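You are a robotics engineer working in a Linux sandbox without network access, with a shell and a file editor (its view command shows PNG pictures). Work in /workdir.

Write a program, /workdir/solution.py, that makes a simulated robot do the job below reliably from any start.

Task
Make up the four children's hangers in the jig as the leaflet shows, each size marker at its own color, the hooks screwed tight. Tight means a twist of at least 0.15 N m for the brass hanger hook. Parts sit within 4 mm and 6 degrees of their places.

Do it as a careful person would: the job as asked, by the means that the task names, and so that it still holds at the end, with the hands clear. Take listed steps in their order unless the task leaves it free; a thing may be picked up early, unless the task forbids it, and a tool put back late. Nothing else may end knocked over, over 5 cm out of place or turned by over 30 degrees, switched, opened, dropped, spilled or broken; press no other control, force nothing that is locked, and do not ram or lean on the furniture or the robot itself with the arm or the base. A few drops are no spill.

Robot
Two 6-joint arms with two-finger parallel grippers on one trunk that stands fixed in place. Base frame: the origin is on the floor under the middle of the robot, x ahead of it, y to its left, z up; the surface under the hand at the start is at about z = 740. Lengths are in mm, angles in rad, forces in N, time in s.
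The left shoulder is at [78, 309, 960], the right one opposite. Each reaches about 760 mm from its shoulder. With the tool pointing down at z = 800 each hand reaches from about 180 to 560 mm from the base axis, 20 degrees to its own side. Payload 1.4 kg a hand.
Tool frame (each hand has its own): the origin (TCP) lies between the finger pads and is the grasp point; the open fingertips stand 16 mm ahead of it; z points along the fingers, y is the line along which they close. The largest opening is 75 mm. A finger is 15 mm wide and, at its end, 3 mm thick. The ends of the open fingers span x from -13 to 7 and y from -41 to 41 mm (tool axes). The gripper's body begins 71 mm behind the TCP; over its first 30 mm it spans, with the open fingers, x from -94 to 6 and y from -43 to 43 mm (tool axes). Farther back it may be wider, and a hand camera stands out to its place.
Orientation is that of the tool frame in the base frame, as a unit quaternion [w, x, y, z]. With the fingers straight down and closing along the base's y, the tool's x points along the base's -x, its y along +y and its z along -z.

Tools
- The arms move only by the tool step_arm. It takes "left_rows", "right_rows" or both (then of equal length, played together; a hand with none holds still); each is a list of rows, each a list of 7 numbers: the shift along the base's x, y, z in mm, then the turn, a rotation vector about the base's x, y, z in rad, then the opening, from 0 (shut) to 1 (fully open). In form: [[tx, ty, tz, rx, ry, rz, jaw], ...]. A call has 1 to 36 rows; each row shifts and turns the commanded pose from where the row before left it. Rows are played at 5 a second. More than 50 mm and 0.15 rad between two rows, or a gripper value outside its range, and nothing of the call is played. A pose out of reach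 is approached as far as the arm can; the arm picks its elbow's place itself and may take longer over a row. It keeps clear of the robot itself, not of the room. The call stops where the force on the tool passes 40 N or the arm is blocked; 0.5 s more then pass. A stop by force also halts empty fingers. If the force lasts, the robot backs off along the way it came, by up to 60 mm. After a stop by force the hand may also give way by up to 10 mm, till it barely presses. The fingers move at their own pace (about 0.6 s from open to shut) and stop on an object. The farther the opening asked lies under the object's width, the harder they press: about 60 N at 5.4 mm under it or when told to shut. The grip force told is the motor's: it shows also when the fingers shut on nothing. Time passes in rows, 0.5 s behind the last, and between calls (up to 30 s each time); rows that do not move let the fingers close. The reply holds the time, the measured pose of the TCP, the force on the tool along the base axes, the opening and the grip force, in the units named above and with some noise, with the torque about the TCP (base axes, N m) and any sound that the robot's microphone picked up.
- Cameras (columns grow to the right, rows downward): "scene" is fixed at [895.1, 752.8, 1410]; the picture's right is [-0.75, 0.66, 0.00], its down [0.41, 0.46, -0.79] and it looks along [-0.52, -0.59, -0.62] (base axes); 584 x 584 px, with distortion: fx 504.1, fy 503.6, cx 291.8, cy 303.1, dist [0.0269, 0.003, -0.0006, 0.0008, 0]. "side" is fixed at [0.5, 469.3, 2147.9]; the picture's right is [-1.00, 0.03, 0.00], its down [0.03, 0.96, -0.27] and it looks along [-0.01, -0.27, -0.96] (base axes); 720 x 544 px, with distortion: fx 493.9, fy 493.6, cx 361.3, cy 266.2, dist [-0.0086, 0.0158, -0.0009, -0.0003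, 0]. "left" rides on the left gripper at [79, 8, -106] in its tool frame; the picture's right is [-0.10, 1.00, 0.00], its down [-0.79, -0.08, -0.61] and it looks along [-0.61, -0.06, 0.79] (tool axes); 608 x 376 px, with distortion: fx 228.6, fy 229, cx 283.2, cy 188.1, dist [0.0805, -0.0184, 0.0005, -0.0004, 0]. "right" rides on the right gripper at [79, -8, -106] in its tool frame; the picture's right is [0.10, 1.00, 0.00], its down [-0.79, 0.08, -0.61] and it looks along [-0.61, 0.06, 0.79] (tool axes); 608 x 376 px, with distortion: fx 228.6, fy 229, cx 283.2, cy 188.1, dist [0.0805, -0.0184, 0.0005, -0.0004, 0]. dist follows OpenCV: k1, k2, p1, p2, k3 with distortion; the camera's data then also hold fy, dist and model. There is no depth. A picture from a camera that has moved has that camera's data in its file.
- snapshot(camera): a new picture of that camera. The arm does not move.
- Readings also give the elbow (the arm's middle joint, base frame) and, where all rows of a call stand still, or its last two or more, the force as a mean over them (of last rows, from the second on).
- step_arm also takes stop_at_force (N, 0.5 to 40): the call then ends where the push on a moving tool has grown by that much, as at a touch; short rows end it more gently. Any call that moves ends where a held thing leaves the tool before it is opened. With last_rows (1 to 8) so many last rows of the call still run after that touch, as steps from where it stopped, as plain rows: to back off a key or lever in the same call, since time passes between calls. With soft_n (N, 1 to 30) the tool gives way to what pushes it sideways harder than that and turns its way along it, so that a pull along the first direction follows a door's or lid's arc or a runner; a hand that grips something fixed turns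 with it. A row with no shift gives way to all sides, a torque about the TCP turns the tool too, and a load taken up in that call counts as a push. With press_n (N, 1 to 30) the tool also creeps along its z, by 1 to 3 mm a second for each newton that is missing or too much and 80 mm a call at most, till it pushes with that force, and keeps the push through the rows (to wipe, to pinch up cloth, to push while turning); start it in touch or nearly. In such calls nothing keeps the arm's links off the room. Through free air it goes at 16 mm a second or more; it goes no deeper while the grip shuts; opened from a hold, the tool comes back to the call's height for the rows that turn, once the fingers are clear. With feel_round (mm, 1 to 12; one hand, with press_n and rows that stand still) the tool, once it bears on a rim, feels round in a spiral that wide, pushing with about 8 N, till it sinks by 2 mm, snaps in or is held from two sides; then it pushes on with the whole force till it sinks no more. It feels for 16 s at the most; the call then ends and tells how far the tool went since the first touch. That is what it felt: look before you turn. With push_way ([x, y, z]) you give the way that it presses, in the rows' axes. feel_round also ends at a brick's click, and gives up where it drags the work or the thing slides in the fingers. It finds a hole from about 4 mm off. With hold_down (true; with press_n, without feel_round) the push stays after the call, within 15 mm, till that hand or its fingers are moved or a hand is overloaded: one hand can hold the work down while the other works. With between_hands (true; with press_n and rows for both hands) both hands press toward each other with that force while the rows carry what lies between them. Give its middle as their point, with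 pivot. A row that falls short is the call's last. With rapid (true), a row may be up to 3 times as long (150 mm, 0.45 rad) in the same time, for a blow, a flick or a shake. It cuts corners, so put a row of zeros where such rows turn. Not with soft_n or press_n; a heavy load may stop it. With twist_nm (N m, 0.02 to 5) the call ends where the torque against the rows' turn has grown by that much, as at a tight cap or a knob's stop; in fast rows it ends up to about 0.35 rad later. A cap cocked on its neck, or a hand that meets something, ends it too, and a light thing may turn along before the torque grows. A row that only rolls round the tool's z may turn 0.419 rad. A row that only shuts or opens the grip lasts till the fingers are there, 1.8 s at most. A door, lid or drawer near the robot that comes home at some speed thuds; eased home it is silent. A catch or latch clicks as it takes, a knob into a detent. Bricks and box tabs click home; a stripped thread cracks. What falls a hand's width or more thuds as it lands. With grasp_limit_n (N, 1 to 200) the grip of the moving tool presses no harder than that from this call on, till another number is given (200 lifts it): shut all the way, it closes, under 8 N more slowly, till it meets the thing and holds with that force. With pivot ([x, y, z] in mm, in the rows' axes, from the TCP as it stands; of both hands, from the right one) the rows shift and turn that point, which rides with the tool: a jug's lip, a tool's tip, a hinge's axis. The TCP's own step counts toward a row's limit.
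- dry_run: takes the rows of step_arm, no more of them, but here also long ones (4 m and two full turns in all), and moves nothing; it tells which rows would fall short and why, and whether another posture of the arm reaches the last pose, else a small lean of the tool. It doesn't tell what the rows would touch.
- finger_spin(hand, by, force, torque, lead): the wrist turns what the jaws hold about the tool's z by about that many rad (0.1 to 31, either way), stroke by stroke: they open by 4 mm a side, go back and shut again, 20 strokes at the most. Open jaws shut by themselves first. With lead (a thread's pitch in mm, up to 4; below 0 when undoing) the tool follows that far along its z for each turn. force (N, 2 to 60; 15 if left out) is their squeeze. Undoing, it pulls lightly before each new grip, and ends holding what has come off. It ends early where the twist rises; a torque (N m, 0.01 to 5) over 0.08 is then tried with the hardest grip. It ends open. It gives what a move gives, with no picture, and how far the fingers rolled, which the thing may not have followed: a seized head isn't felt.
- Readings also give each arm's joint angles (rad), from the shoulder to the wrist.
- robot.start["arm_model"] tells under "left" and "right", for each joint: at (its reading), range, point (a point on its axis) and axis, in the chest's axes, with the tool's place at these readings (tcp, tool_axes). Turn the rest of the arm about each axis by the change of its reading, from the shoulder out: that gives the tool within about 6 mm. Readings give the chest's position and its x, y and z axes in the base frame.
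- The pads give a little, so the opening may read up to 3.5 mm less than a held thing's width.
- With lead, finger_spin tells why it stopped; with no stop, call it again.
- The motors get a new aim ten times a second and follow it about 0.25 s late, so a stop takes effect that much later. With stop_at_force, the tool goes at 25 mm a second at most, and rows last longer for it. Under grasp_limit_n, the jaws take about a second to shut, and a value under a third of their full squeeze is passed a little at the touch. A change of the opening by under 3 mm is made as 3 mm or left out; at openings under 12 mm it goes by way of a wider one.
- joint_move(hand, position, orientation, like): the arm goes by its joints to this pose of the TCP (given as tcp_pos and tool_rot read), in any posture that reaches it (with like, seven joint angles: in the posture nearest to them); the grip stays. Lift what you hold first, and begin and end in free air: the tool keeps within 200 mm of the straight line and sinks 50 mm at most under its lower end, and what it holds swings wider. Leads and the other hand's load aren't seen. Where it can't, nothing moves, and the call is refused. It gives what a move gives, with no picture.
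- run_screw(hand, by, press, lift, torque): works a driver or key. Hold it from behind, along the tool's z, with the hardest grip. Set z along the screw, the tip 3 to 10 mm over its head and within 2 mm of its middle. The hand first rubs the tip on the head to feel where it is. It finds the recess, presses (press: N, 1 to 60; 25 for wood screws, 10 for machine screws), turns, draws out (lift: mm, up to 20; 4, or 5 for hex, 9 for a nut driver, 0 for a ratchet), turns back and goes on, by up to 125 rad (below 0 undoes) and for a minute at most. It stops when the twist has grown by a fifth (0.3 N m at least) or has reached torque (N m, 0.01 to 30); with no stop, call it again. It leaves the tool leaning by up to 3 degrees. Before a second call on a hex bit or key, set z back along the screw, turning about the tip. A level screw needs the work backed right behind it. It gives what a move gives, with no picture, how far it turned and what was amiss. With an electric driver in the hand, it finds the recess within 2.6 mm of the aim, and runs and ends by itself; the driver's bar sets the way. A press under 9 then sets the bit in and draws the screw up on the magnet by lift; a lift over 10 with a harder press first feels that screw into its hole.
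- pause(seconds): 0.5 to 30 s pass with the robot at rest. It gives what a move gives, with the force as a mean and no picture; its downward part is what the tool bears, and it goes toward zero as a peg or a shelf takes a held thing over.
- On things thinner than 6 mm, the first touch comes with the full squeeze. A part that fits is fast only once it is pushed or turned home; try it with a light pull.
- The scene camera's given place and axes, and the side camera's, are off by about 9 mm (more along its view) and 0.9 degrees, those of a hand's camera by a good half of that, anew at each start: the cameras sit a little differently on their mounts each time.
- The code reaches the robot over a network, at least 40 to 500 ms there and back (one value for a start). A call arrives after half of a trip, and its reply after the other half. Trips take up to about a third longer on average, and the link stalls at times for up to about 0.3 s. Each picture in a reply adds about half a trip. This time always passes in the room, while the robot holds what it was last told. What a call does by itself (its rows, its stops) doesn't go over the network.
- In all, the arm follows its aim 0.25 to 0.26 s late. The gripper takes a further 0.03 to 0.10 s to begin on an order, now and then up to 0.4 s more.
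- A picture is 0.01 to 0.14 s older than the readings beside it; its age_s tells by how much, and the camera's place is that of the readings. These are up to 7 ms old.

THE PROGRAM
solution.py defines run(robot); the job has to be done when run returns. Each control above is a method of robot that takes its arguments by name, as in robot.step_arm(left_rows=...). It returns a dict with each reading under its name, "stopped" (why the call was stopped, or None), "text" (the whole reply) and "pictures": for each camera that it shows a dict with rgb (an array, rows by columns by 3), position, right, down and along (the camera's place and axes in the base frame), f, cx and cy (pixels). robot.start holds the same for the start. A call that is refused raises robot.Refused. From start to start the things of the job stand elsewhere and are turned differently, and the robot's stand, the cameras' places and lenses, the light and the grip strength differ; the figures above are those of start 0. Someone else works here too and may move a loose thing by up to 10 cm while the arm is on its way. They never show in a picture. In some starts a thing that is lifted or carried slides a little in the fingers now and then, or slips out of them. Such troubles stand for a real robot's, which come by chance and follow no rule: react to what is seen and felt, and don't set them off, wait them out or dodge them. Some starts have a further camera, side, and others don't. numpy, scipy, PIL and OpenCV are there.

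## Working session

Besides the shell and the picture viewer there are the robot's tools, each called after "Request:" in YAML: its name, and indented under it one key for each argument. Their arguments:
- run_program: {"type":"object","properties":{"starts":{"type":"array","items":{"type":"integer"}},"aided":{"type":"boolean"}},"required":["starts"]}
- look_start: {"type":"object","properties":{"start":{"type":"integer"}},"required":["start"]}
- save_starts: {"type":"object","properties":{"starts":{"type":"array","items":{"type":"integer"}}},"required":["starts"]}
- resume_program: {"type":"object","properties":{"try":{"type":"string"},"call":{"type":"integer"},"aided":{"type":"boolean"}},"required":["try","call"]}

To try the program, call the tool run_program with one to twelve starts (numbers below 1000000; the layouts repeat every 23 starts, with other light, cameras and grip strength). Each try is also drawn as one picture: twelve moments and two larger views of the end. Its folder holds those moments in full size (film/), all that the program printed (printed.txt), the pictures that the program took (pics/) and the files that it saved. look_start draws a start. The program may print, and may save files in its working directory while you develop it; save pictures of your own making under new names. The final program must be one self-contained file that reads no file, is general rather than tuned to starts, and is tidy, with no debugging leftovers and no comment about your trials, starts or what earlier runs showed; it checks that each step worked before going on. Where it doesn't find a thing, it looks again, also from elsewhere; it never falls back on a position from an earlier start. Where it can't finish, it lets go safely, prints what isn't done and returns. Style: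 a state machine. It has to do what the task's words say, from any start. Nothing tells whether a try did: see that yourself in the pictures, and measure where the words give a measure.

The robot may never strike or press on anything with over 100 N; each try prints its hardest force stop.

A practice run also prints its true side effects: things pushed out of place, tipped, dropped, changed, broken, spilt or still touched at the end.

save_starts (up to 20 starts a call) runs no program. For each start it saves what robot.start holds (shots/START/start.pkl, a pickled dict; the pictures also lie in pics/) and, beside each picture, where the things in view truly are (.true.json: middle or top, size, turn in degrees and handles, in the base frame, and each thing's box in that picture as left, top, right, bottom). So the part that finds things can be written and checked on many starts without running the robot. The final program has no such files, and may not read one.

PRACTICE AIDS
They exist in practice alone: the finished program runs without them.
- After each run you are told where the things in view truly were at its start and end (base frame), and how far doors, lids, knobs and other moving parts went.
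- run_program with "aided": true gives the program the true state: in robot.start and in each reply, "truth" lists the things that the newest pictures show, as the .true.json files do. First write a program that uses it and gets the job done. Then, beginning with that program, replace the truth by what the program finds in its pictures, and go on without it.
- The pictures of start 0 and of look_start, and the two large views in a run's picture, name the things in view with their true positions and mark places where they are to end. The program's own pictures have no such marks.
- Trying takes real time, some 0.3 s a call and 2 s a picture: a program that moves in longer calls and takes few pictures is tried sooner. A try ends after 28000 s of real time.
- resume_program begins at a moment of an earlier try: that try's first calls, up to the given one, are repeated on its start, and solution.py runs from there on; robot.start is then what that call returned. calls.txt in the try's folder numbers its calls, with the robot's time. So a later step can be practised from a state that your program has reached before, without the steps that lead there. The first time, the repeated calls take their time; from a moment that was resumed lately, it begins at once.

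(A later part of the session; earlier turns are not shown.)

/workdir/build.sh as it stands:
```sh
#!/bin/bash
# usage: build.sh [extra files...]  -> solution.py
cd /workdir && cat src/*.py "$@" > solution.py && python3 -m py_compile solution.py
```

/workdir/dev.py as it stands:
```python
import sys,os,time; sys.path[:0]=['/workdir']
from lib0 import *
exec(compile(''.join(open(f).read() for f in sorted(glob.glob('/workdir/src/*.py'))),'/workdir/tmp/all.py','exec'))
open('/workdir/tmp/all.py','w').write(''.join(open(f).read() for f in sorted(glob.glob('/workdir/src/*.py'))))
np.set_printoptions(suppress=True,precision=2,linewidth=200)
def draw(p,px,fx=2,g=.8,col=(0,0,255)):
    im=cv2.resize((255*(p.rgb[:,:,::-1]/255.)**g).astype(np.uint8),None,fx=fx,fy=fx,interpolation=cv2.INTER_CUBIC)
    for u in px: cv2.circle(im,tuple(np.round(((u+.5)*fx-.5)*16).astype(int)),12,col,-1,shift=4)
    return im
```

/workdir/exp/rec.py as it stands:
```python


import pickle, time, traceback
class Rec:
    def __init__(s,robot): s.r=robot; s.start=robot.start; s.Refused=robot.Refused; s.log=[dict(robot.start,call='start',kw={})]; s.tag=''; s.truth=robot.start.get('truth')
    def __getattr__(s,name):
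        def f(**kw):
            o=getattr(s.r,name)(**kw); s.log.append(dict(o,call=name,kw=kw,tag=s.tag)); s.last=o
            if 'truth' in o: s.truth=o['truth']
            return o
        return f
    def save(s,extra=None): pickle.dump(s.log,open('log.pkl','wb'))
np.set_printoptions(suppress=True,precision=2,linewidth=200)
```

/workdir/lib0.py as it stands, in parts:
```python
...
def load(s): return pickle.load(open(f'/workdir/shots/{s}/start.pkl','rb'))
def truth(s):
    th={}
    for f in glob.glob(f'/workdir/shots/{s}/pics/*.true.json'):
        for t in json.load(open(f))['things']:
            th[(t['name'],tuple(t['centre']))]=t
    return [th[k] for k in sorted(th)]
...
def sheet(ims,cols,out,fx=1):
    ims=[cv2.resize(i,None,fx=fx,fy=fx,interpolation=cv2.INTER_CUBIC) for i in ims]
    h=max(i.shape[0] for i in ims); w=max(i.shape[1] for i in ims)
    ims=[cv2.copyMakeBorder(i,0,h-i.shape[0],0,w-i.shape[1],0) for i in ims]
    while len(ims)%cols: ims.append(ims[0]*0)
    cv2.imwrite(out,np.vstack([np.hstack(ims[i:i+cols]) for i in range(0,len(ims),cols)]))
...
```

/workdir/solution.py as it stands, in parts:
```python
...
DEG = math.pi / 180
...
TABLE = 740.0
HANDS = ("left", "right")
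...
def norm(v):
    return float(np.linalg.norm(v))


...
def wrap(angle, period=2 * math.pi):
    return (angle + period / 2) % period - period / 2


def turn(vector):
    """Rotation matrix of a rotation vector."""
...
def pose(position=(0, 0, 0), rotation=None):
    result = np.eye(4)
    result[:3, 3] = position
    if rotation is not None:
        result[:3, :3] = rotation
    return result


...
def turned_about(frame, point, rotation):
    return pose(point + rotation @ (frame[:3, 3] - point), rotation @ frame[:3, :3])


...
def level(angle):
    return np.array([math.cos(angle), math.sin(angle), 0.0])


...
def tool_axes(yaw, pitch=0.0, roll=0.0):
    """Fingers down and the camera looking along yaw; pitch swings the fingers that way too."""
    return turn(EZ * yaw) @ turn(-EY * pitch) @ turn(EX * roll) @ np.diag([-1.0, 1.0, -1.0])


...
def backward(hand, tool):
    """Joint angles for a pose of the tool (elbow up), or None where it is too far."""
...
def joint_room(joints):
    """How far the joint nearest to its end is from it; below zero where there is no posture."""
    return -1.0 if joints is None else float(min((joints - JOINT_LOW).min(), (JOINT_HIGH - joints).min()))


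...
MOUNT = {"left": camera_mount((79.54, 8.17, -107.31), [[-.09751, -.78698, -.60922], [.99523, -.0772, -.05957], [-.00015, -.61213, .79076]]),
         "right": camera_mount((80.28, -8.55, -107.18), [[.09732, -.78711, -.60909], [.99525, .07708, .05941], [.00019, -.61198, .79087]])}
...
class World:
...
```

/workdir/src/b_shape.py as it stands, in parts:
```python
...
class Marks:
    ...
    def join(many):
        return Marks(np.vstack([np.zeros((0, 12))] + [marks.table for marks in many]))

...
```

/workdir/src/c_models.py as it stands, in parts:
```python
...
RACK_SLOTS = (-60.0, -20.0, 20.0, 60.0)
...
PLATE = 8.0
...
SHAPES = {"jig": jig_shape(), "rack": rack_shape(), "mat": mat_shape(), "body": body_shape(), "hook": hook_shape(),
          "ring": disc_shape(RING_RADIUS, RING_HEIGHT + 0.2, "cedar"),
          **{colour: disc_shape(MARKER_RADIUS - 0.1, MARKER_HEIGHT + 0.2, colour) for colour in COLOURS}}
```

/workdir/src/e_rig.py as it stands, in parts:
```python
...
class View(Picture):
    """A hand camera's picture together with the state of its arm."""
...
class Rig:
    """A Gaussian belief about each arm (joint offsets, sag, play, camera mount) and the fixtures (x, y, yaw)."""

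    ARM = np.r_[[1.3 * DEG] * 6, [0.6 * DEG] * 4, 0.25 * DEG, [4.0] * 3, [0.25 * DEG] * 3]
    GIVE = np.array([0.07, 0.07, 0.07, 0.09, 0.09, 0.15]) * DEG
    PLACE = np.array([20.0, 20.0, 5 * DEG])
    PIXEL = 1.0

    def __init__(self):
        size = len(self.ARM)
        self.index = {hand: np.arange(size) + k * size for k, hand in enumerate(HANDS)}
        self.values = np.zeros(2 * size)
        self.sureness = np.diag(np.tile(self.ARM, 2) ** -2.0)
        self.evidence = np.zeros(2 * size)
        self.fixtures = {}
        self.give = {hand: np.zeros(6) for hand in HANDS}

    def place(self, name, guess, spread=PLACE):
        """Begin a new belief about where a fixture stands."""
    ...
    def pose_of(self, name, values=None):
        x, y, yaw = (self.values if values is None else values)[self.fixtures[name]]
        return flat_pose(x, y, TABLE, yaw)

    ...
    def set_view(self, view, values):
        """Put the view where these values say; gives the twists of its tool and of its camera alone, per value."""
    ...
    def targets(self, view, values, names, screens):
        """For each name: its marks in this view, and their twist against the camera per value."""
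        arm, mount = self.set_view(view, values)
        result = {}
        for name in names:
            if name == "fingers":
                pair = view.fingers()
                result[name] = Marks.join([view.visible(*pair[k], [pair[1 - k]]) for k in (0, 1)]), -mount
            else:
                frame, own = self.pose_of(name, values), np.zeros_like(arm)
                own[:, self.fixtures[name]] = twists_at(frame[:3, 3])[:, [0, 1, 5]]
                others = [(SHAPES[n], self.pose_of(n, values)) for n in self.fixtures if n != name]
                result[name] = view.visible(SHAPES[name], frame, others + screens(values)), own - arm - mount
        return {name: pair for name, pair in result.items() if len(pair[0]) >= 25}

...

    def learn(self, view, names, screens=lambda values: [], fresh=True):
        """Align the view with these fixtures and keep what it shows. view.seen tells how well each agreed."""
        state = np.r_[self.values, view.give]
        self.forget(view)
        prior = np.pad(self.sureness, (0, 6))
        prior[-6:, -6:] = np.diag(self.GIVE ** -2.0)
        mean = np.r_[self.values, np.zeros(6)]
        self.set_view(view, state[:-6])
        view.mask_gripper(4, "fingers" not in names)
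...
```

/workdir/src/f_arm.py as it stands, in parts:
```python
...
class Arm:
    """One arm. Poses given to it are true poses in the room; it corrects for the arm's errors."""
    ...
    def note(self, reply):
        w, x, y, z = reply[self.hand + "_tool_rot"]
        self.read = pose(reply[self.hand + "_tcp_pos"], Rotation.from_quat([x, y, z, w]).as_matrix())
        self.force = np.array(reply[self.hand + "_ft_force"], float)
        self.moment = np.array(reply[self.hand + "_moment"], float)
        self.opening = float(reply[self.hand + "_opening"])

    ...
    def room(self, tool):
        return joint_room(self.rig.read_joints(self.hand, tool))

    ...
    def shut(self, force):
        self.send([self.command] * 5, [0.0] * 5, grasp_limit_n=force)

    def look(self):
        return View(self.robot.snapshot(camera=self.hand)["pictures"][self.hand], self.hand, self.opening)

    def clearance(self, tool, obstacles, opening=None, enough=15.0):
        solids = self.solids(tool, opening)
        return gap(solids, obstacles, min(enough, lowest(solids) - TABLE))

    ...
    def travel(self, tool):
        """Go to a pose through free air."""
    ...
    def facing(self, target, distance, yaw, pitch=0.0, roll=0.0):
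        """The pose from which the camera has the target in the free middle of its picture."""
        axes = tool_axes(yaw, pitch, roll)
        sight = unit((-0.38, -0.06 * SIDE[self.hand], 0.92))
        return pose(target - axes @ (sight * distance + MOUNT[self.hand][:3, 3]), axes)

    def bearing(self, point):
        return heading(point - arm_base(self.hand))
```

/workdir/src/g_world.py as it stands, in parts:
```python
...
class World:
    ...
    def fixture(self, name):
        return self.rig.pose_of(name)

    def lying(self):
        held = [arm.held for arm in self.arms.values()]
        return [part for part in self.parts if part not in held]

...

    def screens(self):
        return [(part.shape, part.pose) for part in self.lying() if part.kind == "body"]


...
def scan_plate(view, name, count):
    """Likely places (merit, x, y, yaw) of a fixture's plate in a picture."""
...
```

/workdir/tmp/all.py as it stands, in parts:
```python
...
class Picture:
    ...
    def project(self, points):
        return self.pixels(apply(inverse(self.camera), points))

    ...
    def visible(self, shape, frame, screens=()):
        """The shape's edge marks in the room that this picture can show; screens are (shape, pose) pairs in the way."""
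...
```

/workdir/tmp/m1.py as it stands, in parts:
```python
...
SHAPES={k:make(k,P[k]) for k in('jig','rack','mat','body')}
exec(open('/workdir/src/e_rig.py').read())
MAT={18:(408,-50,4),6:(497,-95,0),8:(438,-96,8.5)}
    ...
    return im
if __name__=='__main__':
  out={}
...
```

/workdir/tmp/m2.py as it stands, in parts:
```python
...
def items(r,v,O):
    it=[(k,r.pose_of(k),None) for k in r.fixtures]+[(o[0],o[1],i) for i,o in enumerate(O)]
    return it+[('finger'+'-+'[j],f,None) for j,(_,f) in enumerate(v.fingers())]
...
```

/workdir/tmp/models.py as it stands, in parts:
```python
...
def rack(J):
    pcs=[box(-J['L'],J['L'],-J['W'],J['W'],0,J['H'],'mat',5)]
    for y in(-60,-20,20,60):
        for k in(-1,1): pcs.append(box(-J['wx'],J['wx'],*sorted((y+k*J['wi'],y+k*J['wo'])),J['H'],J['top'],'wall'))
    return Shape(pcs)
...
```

```bash
cd /workdir && cat >> src/f_arm.py <<'EOF'

    def vantage(self, target, distance, yaw, pitch=0.0, roll=0.0):
        """A free pose near the one asked for from which the camera faces the target, or None."""
        obstacles = self.world.obstacles(self)
        options = itertools.product((0, -20, 20, 45, 70, 100), (0, 6, 12, 18, 26, 34), (0, 15, 30, 50))
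        for farther, lean, back in sorted(options, key=lambda o: abs(o[0]) / 20 + o[1] / 6 + o[2] / 10):
            outward = self.bearing(target)
            heads = yaw - np.clip(wrap(yaw - outward), -back * DEG, back * DEG)
            tool = self.facing(target, distance + farther, heads, pitch, roll)
            tool = turned_about(tool, target, turn(-level(outward + math.pi / 2) * lean * DEG))
            if self.room(tool) > 0.04 and self.clearance(tool, obstacles) > 12:
                return tool
        return None
EOF
cat > exp/e5.py <<'EOF'
def run(robot):
    robot=Rec(robot); w=World(); A={h:Arm(robot,h,w) for h in HANDS}
    try:
        for h in HANDS:
            a=A[h]; robot.tag='first'
            for y in {'left':(520,380,230),'right':(-200,-60,60)}[h]:
                t=np.array([420,y,TABLE]); p=a.vantage(t,340,0); a.travel(p); a.look()
                if a.jaw>1: a.shut(20); a.look()
            robot.tag='tour'
            for y,yaw,pitch,roll in {'left':[(480,70,0,0),(480,30,20,20),(400,-20,-12,-15),(200,-70,5,-10),(60,-45,25,0),(200,-10,-12,18),(200,60,5,0),(300,0,30,0)],'right':[(120,75,10,0),(100,40,25,15),(-60,25,-12,-18),(-100,75,0,0),(-100,0,25,0),(-200,-20,-10,18),(-150,-70,5,0),(-80,-40,20,-15)]}[h]:
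                p=a.vantage(np.array([460,y,TABLE]),290,yaw*DEG,pitch*DEG,roll*DEG)
                if p is None: print('skip',h,y,yaw); continue
                a.travel(p); a.look()
            a.travel(pose((230,{'left':480,'right':-280}[h],1000),tool_axes(0)))
    except Exception: traceback.print_exc()
    finally: robot.save()
EOF
cat > mock.py <<'EOF'
import sys,os; sys.path.insert(0,'/workdir')
from lib0 import *
G={}; exec(compile(open('/workdir/solution.py').read(),'/workdir/solution.py','exec'),G); globals().update({k:v for k,v in G.items() if k!='__name__'})
class Mock:
    class Refused(Exception): pass
    def __init__(s,n):
        s.start=load(n); s.T={}; s.op={h:75. for h in HANDS}; s.calls=0; s.rows=0
        for h in HANDS: w,x,y,z=s.start[h+'_tool_rot']; s.T[h]=pose(s.start[h+'_tcp_pos'],Rotation.from_quat([x,y,z,w]).as_matrix())
    def reply(s):
        o=dict(stopped=None,text='',t=0)
        for h in HANDS:
            x,y,z,w=Rotation.from_matrix(s.T[h][:3,:3]).as_quat(); o.update({h+'_tcp_pos':list(s.T[h][:3,3]),h+'_tool_rot':[w,x,y,z],h+'_ft_force':[0,0,0],h+'_moment':[0,0,0],h+'_opening':s.op[h]})
        return o
    def step_arm(s,**kw):
        s.calls+=1
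        for h in HANDS:
            rows=kw.get(h+'_rows',[]); assert len(rows)<=36; s.rows+=len(rows)
            for r in rows:
                assert norm(r[:3])<=50 and norm(r[3:6])<=.15; s.T[h]=pose(s.T[h][:3,3]+r[:3],turn(r[3:6])@s.T[h][:3,:3]); s.op[h]=r[6]*75
                if joint_room(backward(h,s.T[h]))<0: print('UNREACHABLE',h,s.T[h][:3,3])
        return s.reply()
    def snapshot(s,camera):
        p=dict(s.start['pictures'][camera]); C=s.T[camera]@MOUNT[camera]; p.update(position=C[:3,3],right=C[:3,0],down=C[:3,1],along=C[:3,2])
        print('snap',camera,s.T[camera][:3,3].round(),backward(camera,s.T[camera])/DEG); return dict(pictures={camera:p})
if __name__=='__main__':
    os.chdir('/tmp'); m=Mock(int(sys.argv[1])); G['run'](m); print(m.calls,m.rows)
EOF
./build.sh exp/rec.py exp/e5.py && time python3 mock.py 0
```

```text
snap left [370. 532. 946.] [-33.27  34.98  66.42  78.6   90.   -33.27]
snap left [370. 532. 946.] [-33.27  34.98  66.42  78.6   90.   -33.27]
snap left [370. 392. 946.] [-14.61  20.94  87.34  71.72  90.   -14.61]
snap left [370. 242. 946.] [ 9.26 19.34 89.53 71.14 90.    9.26]
snap left [441. 454. 900.] [-26.28  40.09  68.54  71.37  90.    43.72]
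snap left [392. 374. 906.] [ -3.1   17.19 103.06  51.26 116.77  28.44]
snap left [447. 439. 898.] [-18.22  49.61  53.35  83.69  84.61 -37.57]
snap left [463. 269. 910.] [  6.04  36.07  72.12  72.76  80.35 -64.99]
snap left [377. 160. 903.] [ 21.89   6.8  116.01  33.98  80.45 -21.14]
snap left [423. 168. 896.] [ 25.36  41.66  68.64  74.37 106.53  15.94]
snap left [430. 166. 897.] [15.81 29.58 85.42 63.77 94.85 75.75]
snap left [298. 313. 906.] [ -4.01 -24.04 142.75  31.35  88.    -3.47]
snap right [ 371. -212.  946.] [13.95 20.87 87.42 71.72 90.   13.95]
snap right [ 371. -212.  946.] [13.95 20.87 87.42 71.72 90.   13.95]
snap right [371. -72. 946.] [32.74 34.53 67.11 78.36 90.   32.74]
snap right [356.  33. 941.] [44.41 42.95 54.01 77.04 89.94 44.42]
snap right [440.  39. 903.] [ 42.45  54.44  41.86  69.26  84.23 -32.07]
snap right [406. -28. 894.] [32.08 27.89 91.27 38.   71.78 -7.55]
snap right [413. -40. 895.] [ 41.86  57.5   40.47  85.54 107.66  11.45]
snap right [ 461. -132.  900.] [ 27.11  46.28  57.89  75.84  90.   -47.89]
snap right [ 332. -112.  903.] [ 37.98   4.75 117.83  37.24 105.07  35.28]
snap right [ 430. -258.  911.] [-4.18 36.45 76.31 71.79 69.98 16.6 ]
snap right [ 437. -112.  897.] [22.59 34.49 77.7  68.03 94.99 92.59]
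snap right [369.   7. 906.] [ 48.24  42.25  62.94  79.07 113.69  94.3 ]
26 342
real	0m1.213s
user	0m1.270s
sys	0m0.127s
```

Request:
run_program:
  starts: [0,1,7,16]
  aided: true

```text
start 0: the program ran to its end; ended at 98 s after 50 calls; force stops 0; side effects: none; picture: runs/009_start0/film.png
truly, at the start (base frame, mm): hanger jig middle [508.0, 170.0, 771.0], turned -90.0 degrees; hanger body middle [519.0, 485.0, 795.0], turned 1.0 degrees; cedar ring middle [484.0, -132.0, 752.0], turned -72.0 degrees; pink size marker middle [499.0, -183.0, 756.0], turned -113.0 degrees; hanger body middle [520.0, 445.0, 795.0], turned 1.0 degrees; cedar ring middle [523.0, -62.0, 752.0], turned -166.0 degrees; yellow size marker middle [520.0, 7.0, 750.0], turned -175.0 degrees; hanger body middle [521.0, 405.0, 795.0], turned 1.0 degrees; cedar ring middle [442.0, -68.0, 752.0], turned 45.0 degrees; green size marker middle [548.0, -274.0, 756.0], turned 159.0 degrees; hanger body middle [521.0, 365.0, 795.0], turned 1.0 degrees; cedar ring middle [603.0, -285.0, 749.0], turned -7.0 degrees; blue size marker middle [380.0, -73.0, 748.0], turned 124.0 degrees; brass hanger hook middle [575.0, -41.0, 788.0], turned 7.0 degrees; brass hanger hook middle [583.0, -106.0, 788.0], turned 7.0 degrees; brass hanger hook middle [556.0, -176.0, 753.0], turned -174.0 degrees
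truly, at the end (base frame, mm): hanger jig middle [508.0, 170.0, 771.0], turned -90.0 degrees; hanger body middle [519.0, 485.0, 795.0], turned 1.0 degrees; cedar ring middle [484.0, -132.0, 752.0], turned -72.0 degrees; pink size marker middle [499.0, -183.0, 756.0], turned -113.0 degrees; hanger body middle [520.0, 445.0, 795.0], turned 1.0 degrees; cedar ring middle [523.0, -62.0, 752.0], turned -166.0 degrees; yellow size marker middle [520.0, 7.0, 750.0], turned -175.0 degrees; hanger body middle [521.0, 405.0, 795.0], turned 1.0 degrees; cedar ring middle [442.0, -68.0, 752.0], turned 45.0 degrees; green size marker middle [548.0, -274.0, 756.0], turned 159.0 degrees; hanger body middle [521.0, 365.0, 795.0], turned 1.0 degrees; cedar ring middle [603.0, -285.0, 749.0], turned -7.0 degrees; blue size marker middle [380.0, -73.0, 748.0], turned 124.0 degrees; brass hanger hook middle [575.0, -41.0, 788.0], turned 7.0 degrees; brass hanger hook middle [583.0, -106.0, 788.0], turned 7.0 degrees; brass hanger hook middle [556.0, -176.0, 753.0], turned -174.0 degrees

start 1: the program ran to its end; ended at 111 s after 61 calls; force stops 0; side effects: none; picture: runs/009_start1/film.png
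truly, at the start (base frame, mm): hanger jig middle [485.0, 210.0, 771.0], turned -12.0 degrees; hanger body middle [470.0, 513.0, 795.0], turned 8.0 degrees; cedar ring middle [518.0, -59.0, 752.0], turned 42.0 degrees; pink size marker middle [491.0, -189.0, 756.0], turned -36.0 degrees; hanger body middle [476.0, 474.0, 795.0], turned 8.0 degrees; cedar ring middle [390.0, -18.0, 752.0], turned 176.0 degrees; yellow size marker middle [510.0, 0.0, 752.0], turned -166.0 degrees; hanger body middle [482.0, 434.0, 795.0], turned 8.0 degrees; cedar ring middle [547.0, -282.0, 752.0], turned -24.0 degrees; green size marker middle [505.0, -230.0, 756.0], turned 99.0 degrees; hanger body middle [488.0, 394.0, 795.0], turned 8.0 degrees; cedar ring middle [384.0, -185.0, 750.0], turned -158.0 degrees; blue size marker middle [506.0, -141.0, 756.0], turned 16.0 degrees; brass hanger hook middle [759.0, -62.0, 745.0], turned 70.0 degrees; brass hanger hook middle [630.0, -58.0, 749.0], turned -69.0 degrees; brass hanger hook middle [544.0, -205.0, 753.0], turned 91.0 degrees
truly, at the end (base frame, mm): hanger jig middle [485.0, 210.0, 771.0], turned -12.0 degrees; hanger body middle [470.0, 513.0, 795.0], turned 8.0 degrees; cedar ring middle [518.0, -59.0, 752.0], turned 42.0 degrees; pink size marker middle [491.0, -189.0, 756.0], turned -36.0 degrees; hanger body middle [476.0, 474.0, 795.0], turned 8.0 degrees; cedar ring middle [390.0, -18.0, 752.0], turned 176.0 degrees; yellow size marker middle [510.0, 0.0, 752.0], turned -166.0 degrees; hanger body middle [482.0, 434.0, 795.0], turned 8.0 degrees; cedar ring middle [547.0, -282.0, 752.0], turned -24.0 degrees; green size marker middle [505.0, -230.0, 756.0], turned 99.0 degrees; hanger body middle [488.0,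 394.0, 795.0], turned 8.0 degrees; cedar ring middle [384.0, -185.0, 750.0], turned -158.0 degrees; blue size marker middle [506.0, -141.0, 756.0], turned 16.0 degrees; brass hanger hook middle [759.0, -62.0, 745.0], turned 70.0 degrees; brass hanger hook middle [630.0, -58.0, 749.0], turned -69.0 degrees; brass hanger hook middle [544.0, -205.0, 753.0], turned 91.0 degrees

start 7: the program ran to its end; ended at 95 s after 50 calls; force stops 0; side effects: none; picture: runs/009_start7/film.png
truly, at the start (base frame, mm): hanger jig middle [536.0, 284.0, 771.0], turned -122.0 degrees; hanger body middle [520.0, 623.0, 795.0], turned -7.0 degrees; cedar ring middle [379.0, -33.0, 749.0], turned -174.0 degrees; pink size marker middle [517.0, -92.0, 756.0], turned 44.0 degrees; hanger body middle [516.0, 583.0, 795.0], turned -7.0 degrees; cedar ring middle [428.0, 63.0, 752.0], turned -31.0 degrees; yellow size marker middle [506.0, 77.0, 756.0], turned 7.0 degrees; hanger body middle [511.0, 543.0, 795.0], turned -7.0 degrees; cedar ring middle [461.0, -69.0, 752.0], turned 12.0 degrees; green size marker middle [498.0, -144.0, 756.0], turned -90.0 degrees; hanger body middle [506.0, 504.0, 795.0], turned -7.0 degrees; cedar ring middle [389.0, -144.0, 751.0], turned 102.0 degrees; blue size marker middle [472.0, -17.0, 756.0], turned 169.0 degrees; brass hanger hook middle [740.0, -17.0, 745.0], turned -154.0 degrees; brass hanger hook middle [581.0, -24.0, 752.0], turned 89.0 degrees; brass hanger hook middle [571.0, -95.0, 753.0], turned -175.0 degrees
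truly, at the end (base frame, mm): hanger jig middle [536.0, 284.0, 771.0], turned -122.0 degrees; hanger body middle [520.0, 623.0, 795.0], turned -7.0 degrees; cedar ring middle [379.0, -33.0, 749.0], turned -174.0 degrees; pink size marker middle [517.0, -92.0, 756.0], turned 44.0 degrees; hanger body middle [516.0, 583.0, 795.0], turned -7.0 degrees; cedar ring middle [428.0, 63.0, 752.0], turned -31.0 degrees; yellow size marker middle [506.0, 77.0, 756.0], turned 7.0 degrees; hanger body middle [511.0, 543.0, 795.0], turned -7.0 degrees; cedar ring middle [461.0, -69.0, 752.0], turned 12.0 degrees; green size marker middle [498.0, -144.0, 756.0], turned -90.0 degrees; hanger body middle [506.0, 504.0, 795.0], turned -7.0 degrees; cedar ring middle [389.0, -144.0, 751.0], turned 102.0 degrees; blue size marker middle [472.0, -17.0, 756.0], turned 169.0 degrees; brass hanger hook middle [740.0, -17.0, 745.0], turned -154.0 degrees; brass hanger hook middle [581.0, -24.0, 752.0], turned 89.0 degrees; brass hanger hook middle [571.0, -95.0, 753.0], turned -175.0 degrees

start 16: the program ran to its end; ended at 113 s after 50 calls; force stops 0; side effects: none; picture: runs/009_start16/film.png
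truly, at the start (base frame, mm): hanger jig middle [451.0, 169.0, 771.0], turned -5.0 degrees; hanger body middle [528.0, 487.0, 795.0], turned 7.0 degrees; cedar ring middle [552.0, -73.0, 752.0], turned -120.0 degrees; pink size marker middle [489.0, -213.0, 756.0], turned -102.0 degrees; hanger body middle [533.0, 447.0, 795.0], turned 7.0 degrees; cedar ring middle [436.0, -134.0, 752.0], turned 78.0 degrees; yellow size marker middle [496.0, -73.0, 756.0], turned -171.0 degrees; hanger body middle [537.0, 407.0, 795.0], turned 7.0 degrees; cedar ring middle [422.0, -199.0, 752.0], turned 78.0 degrees; green size marker middle [476.0, -291.0, 756.0], turned 153.0 degrees; hanger body middle [542.0, 367.0, 795.0], turned 7.0 degrees; cedar ring middle [616.0, -341.0, 744.0], turned 147.0 degrees; blue size marker middle [523.0, -130.0, 756.0], turned -174.0 degrees; brass hanger hook middle [613.0, -128.0, 750.0], turned 103.0 degrees; brass hanger hook middle [592.0, -195.0, 753.0], turned 179.0 degrees; brass hanger hook middle [575.0, -249.0, 750.0], turned -137.0 degrees
truly, at the end (base frame, mm): hanger jig middle [451.0, 169.0, 771.0], turned -5.0 degrees; hanger body middle [528.0, 487.0, 795.0], turned 7.0 degrees; cedar ring middle [552.0, -73.0, 752.0], turned -120.0 degrees; pink size marker middle [489.0, -213.0, 756.0], turned -102.0 degrees; hanger body middle [533.0, 447.0, 795.0], turned 7.0 degrees; cedar ring middle [436.0, -134.0, 752.0], turned 78.0 degrees; yellow size marker middle [496.0, -73.0, 756.0], turned -171.0 degrees; hanger body middle [537.0, 407.0, 795.0], turned 7.0 degrees; cedar ring middle [422.0, -199.0, 752.0], turned 78.0 degrees; green size marker middle [476.0, -291.0, 756.0], turned 153.0 degrees; hanger body middle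 [542.0, 367.0, 795.0], turned 7.0 degrees; cedar ring middle [616.0, -341.0, 744.0], turned 147.0 degrees; blue size marker middle [523.0, -130.0, 756.0], turned -174.0 degrees; brass hanger hook middle [613.0, -128.0, 750.0], turned 103.0 degrees; brass hanger hook middle [592.0, -195.0, 753.0], turned 179.0 degrees; brass hanger hook middle [575.0, -249.0, 750.0], turned -137.0 degrees
```

```bash
cd /workdir && cat >> src/g_world.py <<'EOF'


def find_fixture(world, name, views, within):
    """Try the likeliest places of a fixture on these views and keep the one that agrees best."""
    places = [(place, view) for view in views for place in scan_plate(view, name, 3) if within[0] < place[2] < within[1]]
    best, tried = (0.0, None, None), []
    for (_, x, y, yaw), source in sorted(places, key=lambda pair: -pair[0][0]):
        if len(tried) >= 4 or best[0] > 0.6 or any(math.dist((x, y), t[:2]) < 25 and abs(wrap(yaw - t[2], math.pi)) < 8 * DEG for t in tried):
            continue
        tried.append((x, y, yaw))
        for flip in (0, math.pi) if name == "jig" else (0,):
            trial, copies = copy.deepcopy(world.rig), [copy.copy(view) for view in sorted(views, key=lambda v: v is not source)]
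            trial.place(name, (x, y, yaw + flip))
            for view in copies:
                trial.learn(view, list(trial.fixtures), world.screens)
            seen = [view.seen[name] for view in copies if name in view.seen]
            merit = sum(seen) / (len(seen) + 0.3)
            if merit > best[0]:
                best = merit, trial.values[trial.fixtures[name]], source
    if best[0] < 0.35:
        return False
    world.rig.place(name, best[1], np.array([12, 12, 3 * DEG]))
    for view in sorted(views, key=lambda v: v is not best[2]):
        world.rig.learn(view, list(world.rig.fixtures), world.screens)
    return True
EOF
python3 - <<'EOF'
s=open('/workdir/src/e_rig.py').read()
s=s.replace("others + screens(values))","others + screens(self, values))").replace("screens=lambda values: []","screens=lambda rig, values: []")
open('/workdir/src/e_rig.py','w').write(s)
s=open('/workdir/src/g_world.py').read()
s=s.replace('''    def screens(self):
        return [(part.shape, part.pose) for part in self.lying() if part.kind == "body"]
''','''    def screens(self, rig, values):
        """The hanger bodies, which hide much of the fixtures; until they are found, they are taken to be in the rack."""
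        bodies = [part.pose for part in self.parts if part.kind == "body"]
        if not bodies and "rack" in rig.fixtures:
            bodies = [rig.pose_of("rack", values) @ pose((0, y, PLATE)) for y in RACK_SLOTS]
        return [(SHAPES["body"], frame) for frame in bodies]
''')
open('/workdir/src/g_world.py','w').write(s)
EOF
cat >> dev.py <<'EOF'
def log(run): return pickle.load(open(f'/workdir/runs/{run}/log.pkl','rb'))
def views(run):
    V=[]; op={}
    for e in log(run):
        for h in HANDS:
            if h+'_opening' in e: op[h]=e[h+'_opening']
        for h in HANDS:
            if h in (e.get('pictures') or {}): v=View(e['pictures'][h],h,op[h]); v.tag=e.get('tag','start'); V.append(v)
    return V
def calib(run,loud=False):
    V=views(run); w=World(); r=w.rig
    for v in V:
        if v.opening>70: r.learn(v,['fingers'])
    F={h:[v for v in V if v.hand==h and v.tag=='first' and v.opening<70] for h in HANDS}
    ok=[find_fixture(w,'jig',F['left'],(0,400)),find_fixture(w,'rack',F['left'],(250,800)),find_fixture(w,'mat',F['right'],(-400,150))]
    V=[v for v in V if v.opening<70]
    for v in V:
        if v.tag=='tour': r.learn(v,list(r.fixtures),w.screens)
    for v in V: r.learn(v,list(r.fixtures),w.screens,min(v.seen.values(),default=0)<.4)
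    for v in V: r.set_view(v,r.values)
    if loud:
        print(ok,' '.join(v.hand[0]+':'+','.join(f'{k[0]}{int(q*100)}' for k,q in v.seen.items()) for v in V))
        for h in HANDS: print(h,r.values[r.index[h]]/np.r_[[DEG]*11,1,1,1,[DEG]*3],np.std([v.give for v in V if v.hand==h],0)/DEG)
        print({k:r.values[i]/[1,1,DEG] for k,i in r.fixtures.items()})
    return w,V
EOF
cat > tmp/t3.py <<'EOF'
import sys; sys.path.insert(0,'/workdir')
from dev import *
for s in(0,1,7,16):
    t0=time.time(); w,V=calib(f'009_start{s}',True); T=truth(s); print(s,[(t['centre'],t['yaw']) for t in T if 'jig' in t['name']],np.mean([t['centre'] for t in T if 'body' in t['name']],0),round(time.time()-t0,1))
    if s==1: sheet([draw(v,np.vstack([v.project(v.visible(SHAPES[n],w.fixture(n)).at) for n in w.rig.fixtures]),1)[:290] for v in V[::2]],3,'tmp/a.png')
EOF
python3 tmp/t3.py
```

```text
[True, True, True] l:j49,r88 l:j64,r90,m47 l:j60,r75,m61 l:r70 l:j56,r96 l:j50,r87,m51 l:j76,r85,m97 l:j54,m68 l:j62,r82,m66 l:j67,r90 l:j49,r91,m55 r:j71,m71 r:j78,r79,m80 r:j68,r88,m77 r:j81,r88,m69 r:j59,r100,m70 r:j81,m73 r:m75 r:j58,m74 r:j68,m76 r:m77 r:j59,m75
left [ 0.56 -1.61 -0.61 -2.23 -0.58  1.29  0.11  0.3   0.63  0.6   0.09 -7.16 -3.67  4.03 -0.23 -0.09  0.07] [0.04 0.05 0.04 0.07 0.11 0.08]
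right [-1.51 -0.11 -1.18  1.06  0.09  3.13  0.03  0.31  0.94  0.23  0.11  1.87 -2.14  2.43 -0.14 -0.4  -0.42] [0.05 0.05 0.05 0.08 0.07 0.13]
{'jig': array([513.19, 162.49, 268.95]), 'rack': array([531.07, 417.48,   0.06]), 'mat': array([ 516.24, -156.07,    6.1 ])}
0 [([508.0, 170.0, 771.0], -90.0)] [520.25 425.   795.  ] 6.4
[True, True, True] l:j52,r92 l:j75,r83,m77 l:j85,r82,m79 l:r71 l:j51,r92 l:j66,r70,m64 l:j72,m75 l:j87,m67 l:j82,r76,m74 l:j77,r100 l:j70,r98,m68 r:j32,m77 r:j77,r80,m81 r:j84,r89,m82 r:j40,m62 r:j68,r96,m44 r:j5,m10 r:m14 r:j68,r6,m39 r:j67,m78 r:m87 r:j92,m79
left [ 1.97 -1.07 -0.69 -1.82 -0.85  0.69  0.09  0.19  0.55  0.57  0.13 -0.45  0.35  4.44  0.18  0.19 -0.38] [0.06 0.04 0.02 0.05 0.09 0.06]
right [-1.76  0.21 -2.74  4.06  2.52 -0.3   0.04  0.59  0.69 -0.73 -0.01  3.55 -1.19  0.41 -0.53  0.47  0.03] [0.12 0.07 0.07 0.11 0.15 0.19]
{'jig': array([487.93, 191.66, -14.01]), 'rack': array([493.65, 436.08,   5.96]), 'mat': array([ 486.18, -164.37,   -2.4 ])}
1 [([485.0, 210.0, 771.0], -12.0)] [479.   453.75 795.  ] 4.7
[True, True, True] l:j64,r96,m37 l:j69,r99,m89 l:j76,r87,m77 l:j79,r75 l:j79,r92 l:j68,r66,m70 l:j72,m86 l:j80,m68 l:j87,r69,m72 l:j79,m79 l:j66,r97,m65 r:j67,m80 r:j81,r84,m79 r:j54,r13,m53 r:j80,m87 r:j64,r100,m80 r:j83,m77 r:m82 r:j75,m73 r:j72,m82 r:m81 r:j58,m85
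left [-0.37 -0.78 -0.82 -0.26 -1.5   2.62  0.07  0.22  0.6   0.38  0.15 -3.27 -1.22 -7.66 -0.11 -0.04 -0.12] [0.07 0.05 0.03 0.05 0.11 0.08]
right [-0.18  0.15 -1.89  1.08  0.72 -4.62  0.03  0.39  0.63 -0.51  0.1   5.84 -0.37  5.14  0.15  0.11  0.11] [0.03 0.05 0.05 0.06 0.09 0.14]
{'jig': array([536.34, 279.34, 237.84]), 'rack': array([515.71, 559.27,  -7.14]), 'mat': array([496.6 , -50.4 ,  -0.28])}
7 [([536.0, 284.0, 771.0], -122.0)] [513.25 563.25 795.  ] 5.8
[True, True, True] l:j41,r59 l:j52,r93,m75 l:j52,r94,m66 l:r79 l:r74 l:j43,r32,m60 l:j15,r94 l:j18,m50 l:j57,r93,m64 l:j43,r93 l:j47,r91,m63 r:j57,r77,m71 r:j57,r96,m68 r:j59,r94,m64 r:j54,r95 r:j50,r100,m25 r:j48,r97,m65 r:j64,m74 r:j51,r95,m63 r:j51,m66 r:m75 r:j67,m67
left [-1.28  0.99  1.85 -2.17  0.43  2.07 -0.04 -0.2  -0.08 -1.48  0.39 13.16 -4.25 -6.38 -0.78 -0.46  0.22] [0.13 0.05 0.06 0.08 0.11 0.12]
right [ 0.98 -0.54 -2.45 -2.24  0.24  3.84  0.06  0.48  0.47 -0.34  0.02 -2.11 -4.94 -1.51  0.1   0.18  0.3 ] [0.07 0.05 0.04 0.06 0.1  0.1 ]
{'jig': array([452.38, 180.21, 176.31]), 'rack': array([532.71, 441.28,   7.73]), 'mat': array([ 505.14, -169.93,  -10.6 ])}
16 [([451.0, 169.0, 771.0], -5.0)] [535. 427. 795.] 8.4
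```

```bash
cd /workdir && python3 - <<'EOF'
s=open('/workdir/src/e_rig.py').read()
s=s.replace('''    ARM = np.r_[[1.3 * DEG] * 6, [0.6 * DEG] * 4, 0.25 * DEG, [4.0] * 3, [0.25 * DEG] * 3]
''','''    USUAL = np.r_[[0.0] * 6, np.array([0.06, 0.33, 0.65, 0.3, 0.1]) * DEG, [0.0] * 6]
    ARM = np.r_[np.array([1.2, 1.2, 1.6, 1.8, 1.6, 3.0, 0.04, 0.2, 0.25, 0.5, 0.12]) * DEG, [3.8] * 3, [0.3 * DEG] * 3]
''').replace("self.values = np.zeros(2 * size)","self.values = np.tile(self.USUAL, 2)").replace("self.evidence = np.zeros(2 * size)","self.evidence = self.sureness @ self.values")
open('/workdir/src/e_rig.py','w').write(s)
EOF
cat > tmp/t4.py <<'EOF'
import sys; sys.path.insert(0,'/workdir')
from dev import *
L=log('009_start1')
for e in L[1:]:
    if e['call']=='step_arm':
        h='left' if 'left_rows' in e['kw'] else 'right'; R=np.array(e['kw'][h+'_rows']); print(h[0],len(R),R[:,:3].sum(0),e[h+'_tcp_pos'],e['stopped'],end=' | ')
print(); print(L[-1]['text'][:600])
print([round(p['age_s'],2) for e in L[1:] for p in (e.get('pictures') or {}).values()])
EOF
python3 tmp/t4.py; python3 tmp/t3.py | sed -n 6,10p
```

```text
l 20 [105.78 461.59 -48.93] [368.9, 531.7, 947.4] None | l 5 [0. 0. 0.] [369.7, 531.3, 946.5] None | l 7 [   0. -140.   -0.] [368.4, 391.4, 945.1] None | l 7 [   0. -150.    0.] [370.3, 242.5, 945.0] None | l 19 [ 70.71 211.78 -46.13] [439.2, 454.2, 900.2] None | l 10 [-48.35 -79.81   5.31] [392.9, 373.3, 904.2] None | l 18 [54.23 64.66 -7.35] [446.1, 439.2, 897.0] None | l 14 [  16.67 -170.07   11.45] [462.2, 269.2, 908.7] None | l 12 [ -85.9  -109.25   -7.13] [375.4, 159.1, 901.3] None | l 13 [45.51  7.98 -6.66] [423.1, 166.9, 895.6] None | l 18 [ 6.7  -1.76  1.07] [428.6, 166.8, 895.7] None | l 21 [-131.89  147.66    8.95] [298.0, 314.6, 905.2] None | l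 14 [-67.67 166.51  94.12] [230.0, 479.6, 998.6] None | r 5 [ 72.72 -60.41 -68.2 ] [369.1, -212.7, 947.8] None | r 5 [0. 0. 0.] [370.0, -212.9, 947.8] None | r 7 [  0. 140.   0.] [370.3, -71.1, 945.8] None | r 5 [-15.1  104.9   -5.65] [354.1, 32.2, 941.4] None | r 21 [ 84.44   5.77 -38.01] [440.1, 38.6, 903.4] None | r 14 [-34.32 -67.15  -8.85] [404.5, -29.6, 893.2] None | r 16 [  7.2  -11.94   1.28] [423.6, -31.5, 893.5] None | r 3 [-10.66  -8.82   1.77] [417.1, -36.2, 892.0] None | r 2 [-4.16 -4.12  3.27] [414.8, -38.3, 891.8] None | r 2 [-1.86 -2.02  3.47] [416.0, -37.7, 892.1] None | r 2 [-3.06 -2.62  3.17] [412.5, -40.5, 893.4] None | r 16 [ 50.9  -88.57   1.93] [447.3, -144.6, 900.0] None | r 3 [13.47 13.1   0.37] [462.3, -131.0, 901.7] None | r 2 [-1.53 -0.5  -1.33] [460.1, -132.0, 899.8] None | r 22 [-140.97    7.3     3.54] [318.1, -123.6, 904.3] None | r 3 [13.64 11.99 -1.35] [331.2, -111.8, 902.7] None | r 12 [  84.65 -158.51    9.39] [416.2, -272.2, 912.3] None | r 3 [13.83 14.08 -1.32] [430.3, -257.3, 910.9] None | r 20 [ -7.3  132.43 -12.54] [422.6, -124.1, 897.7] None | r 3 [13.96 12.49 -0.57] [437.3, -110.8, 898.4] None | r 7 [-81.02 105.71   9.12] [356.3, -7.1, 906.4] None | r 3 [13.2  13.69 -0.73] [370.0, 8.2, 906.5] None | r 24 [-152.69 -300.29   95.05] [217.0, -294.6, 1001.9] None | r 3 [13.  14.6 -1.9] [228.9, -279.1, 998.9] None | 
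t: 110.5
left_tcp_pos: [230.1, 479.6, 998.5]
left_tool_rot: [0.002, -0.002, 1.0, -0.001]
left_ft_force: [-0.5, -0.2, 0.0]
left_moment: [0.04, -0.05, -0.01]
left_opening: 0.0
left_grip_force: 0.1
left_joint angles: [-0.702, 0.028, 0.0, 1.723, 1.389, 1.567, -0.696]
left_elbow: [80.9, 317.9, 1224.0]
right_tcp_pos: [228.9, -279.1, 998.9]
right_tool_rot: [-0.003, -0.001, 1.0, 0.0]
right_ft_force: [0.6, -0.5, -0.6]
right_moment: [-0.03, 0.05, 0.01]
right_opening: 0.0
right_grip_force: 0.1
right_joint angles: [0.098, -0.213, 0.0, 1.941, 1.421, 1.571, 0.096]
right_elbow: [24.0, -303.0, 1218.2]
right j
[0.03, 0.05, 0.04, 0.04, 0.03, 0.03, 0.04, 0.04, 0.05, 0.04, 0.04, 0.03, 0.04, 0.03, 0.02, 0.04, 0.04, 0.02, 0.04, 0.04, 0.02, 0.05, 0.04, 0.05]
[True, True, True] l:j55,r92 l:j76,r81,m77 l:j85,r82,m77 l:r71 l:j56,r93 l:j66,r70,m68 l:j72,m75 l:j87,m67 l:j82,r76,m77 l:j77,r100 l:j68,r98,m69 r:j57,m78 r:j47,r67,m82 r:j84,r88,m79 r:j42,m63 r:j67,r95,m47 r:j5,m13 r:m55 r:j72,r52,m57 r:j65,m82 r:m87 r:j93,m79
left [ 1.89 -1.04 -1.06 -1.83 -0.9   0.68  0.09  0.27  0.55  0.65  0.12 -0.41  0.44  4.26  0.19  0.19 -0.35] [0.05 0.03 0.02 0.05 0.08 0.05]
right [-1.78  0.41 -2.51  4.27  2.51 -0.23  0.03  0.5   0.68 -0.21  0.1   3.06 -1.42  0.5  -0.63  0.66 -0.03] [0.12 0.07 0.07 0.13 0.16 0.19]
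{'jig': array([488.05, 192.  , -13.96]), 'rack': array([493.47, 436.39,   6.01]), 'mat': array([ 486.59, -164.4 ,   -2.34])}
1 [([485.0, 210.0, 771.0], -12.0)] [479.   453.75 795.  ] 10.8
```

```bash
cd /workdir && cat > tmp/t4.py <<'EOF'
import sys; sys.path.insert(0,'/workdir')
from dev import *
L=log('009_start1')
for e in L[1:]:
    if e['call']=='step_arm' and 'right_rows' in e['kw'] and 410<e['right_tcp_pos'][0]<425 and -45<e['right_tcp_pos'][1]<-30: print([l for l in e['text'].split('\n') if not l.startswith('left')and'elbow' not in l and 'grip' not in l and 'chest' not in l][:8])
EOF
python3 tmp/t4.py | cut -c1-600
```

```text
['t: 73.6', 'right_tcp_pos: [423.6, -31.5, 893.5]', 'right_tool_rot: [0.067, -0.262, 0.953, -0.138]', 'right_ft_force: [-4.5, -3.5, -2.3]', 'right_moment: [0.27, -0.24, -0.01]', 'right_opening: 0.0', 'right_joint angles: [0.73, 1.005, 0.0, 0.698, 1.44, 1.878, 0.194]', "right joints allow a turn about the tool's z of: [1.92, -2.269]"]
['t: 74.8', 'right_tcp_pos: [417.1, -36.2, 892.0]', 'right_tool_rot: [0.056, -0.261, 0.953, -0.143]', 'right_ft_force: [-6.5, -5.1, -2.9]', 'right_moment: [0.35, -0.32, 0.06]', 'right_opening: 0.0', 'right_joint angles: [0.731, 0.99, 0.0, 0.74, 1.442, 1.878, 0.201]', "right joints allow a turn about the tool's z of: [1.92, -2.269]"]
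['t: 75.6', 'right_tcp_pos: [414.8, -38.3, 891.8]', 'right_tool_rot: [0.052, -0.261, 0.953, -0.145]', 'right_ft_force: [2.7, 2.3, -0.9]', 'right_moment: [0.27, -0.3, 0.0]', 'right_opening: 0.0', 'right_joint angles: [0.73, 0.981, 0.0, 0.757, 1.442, 1.878, 0.202]', 'right hand out of reach, approached as far as the arm can: row 1 (row 1: joint 4 at its end (1 is at the shoulder); short by 5.0 mm and 0.035 rad)']
['t: 76.5', 'right_tcp_pos: [416.0, -37.7, 892.1]', 'right_tool_rot: [0.053, -0.26, 0.953, -0.145]', 'right_ft_force: [-1.7, -1.5, -1.7]', 'right_moment: [0.36, -0.38, 0.0]', 'right_opening: 0.0', 'right_joint angles: [0.73, 0.984, 0.0, 0.749, 1.443, 1.88, 0.202]', "right joints allow a turn about the tool's z of: [1.92, -2.269]"]
['t: 77.6', 'right_tcp_pos: [412.5, -40.5, 893.4]', 'right_tool_rot: [0.049, -0.262, 0.953, -0.147]', 'right_ft_force: [-5.2, -5.4, -2.6]', 'right_moment: [0.31, -0.34, -0.03]', 'right_opening: 0.0', 'right_joint angles: [0.731, 0.969, 0.0, 0.775, 1.443, 1.88, 0.202]', "right joints allow a turn about the tool's z of: [1.92, -2.269]"]
```

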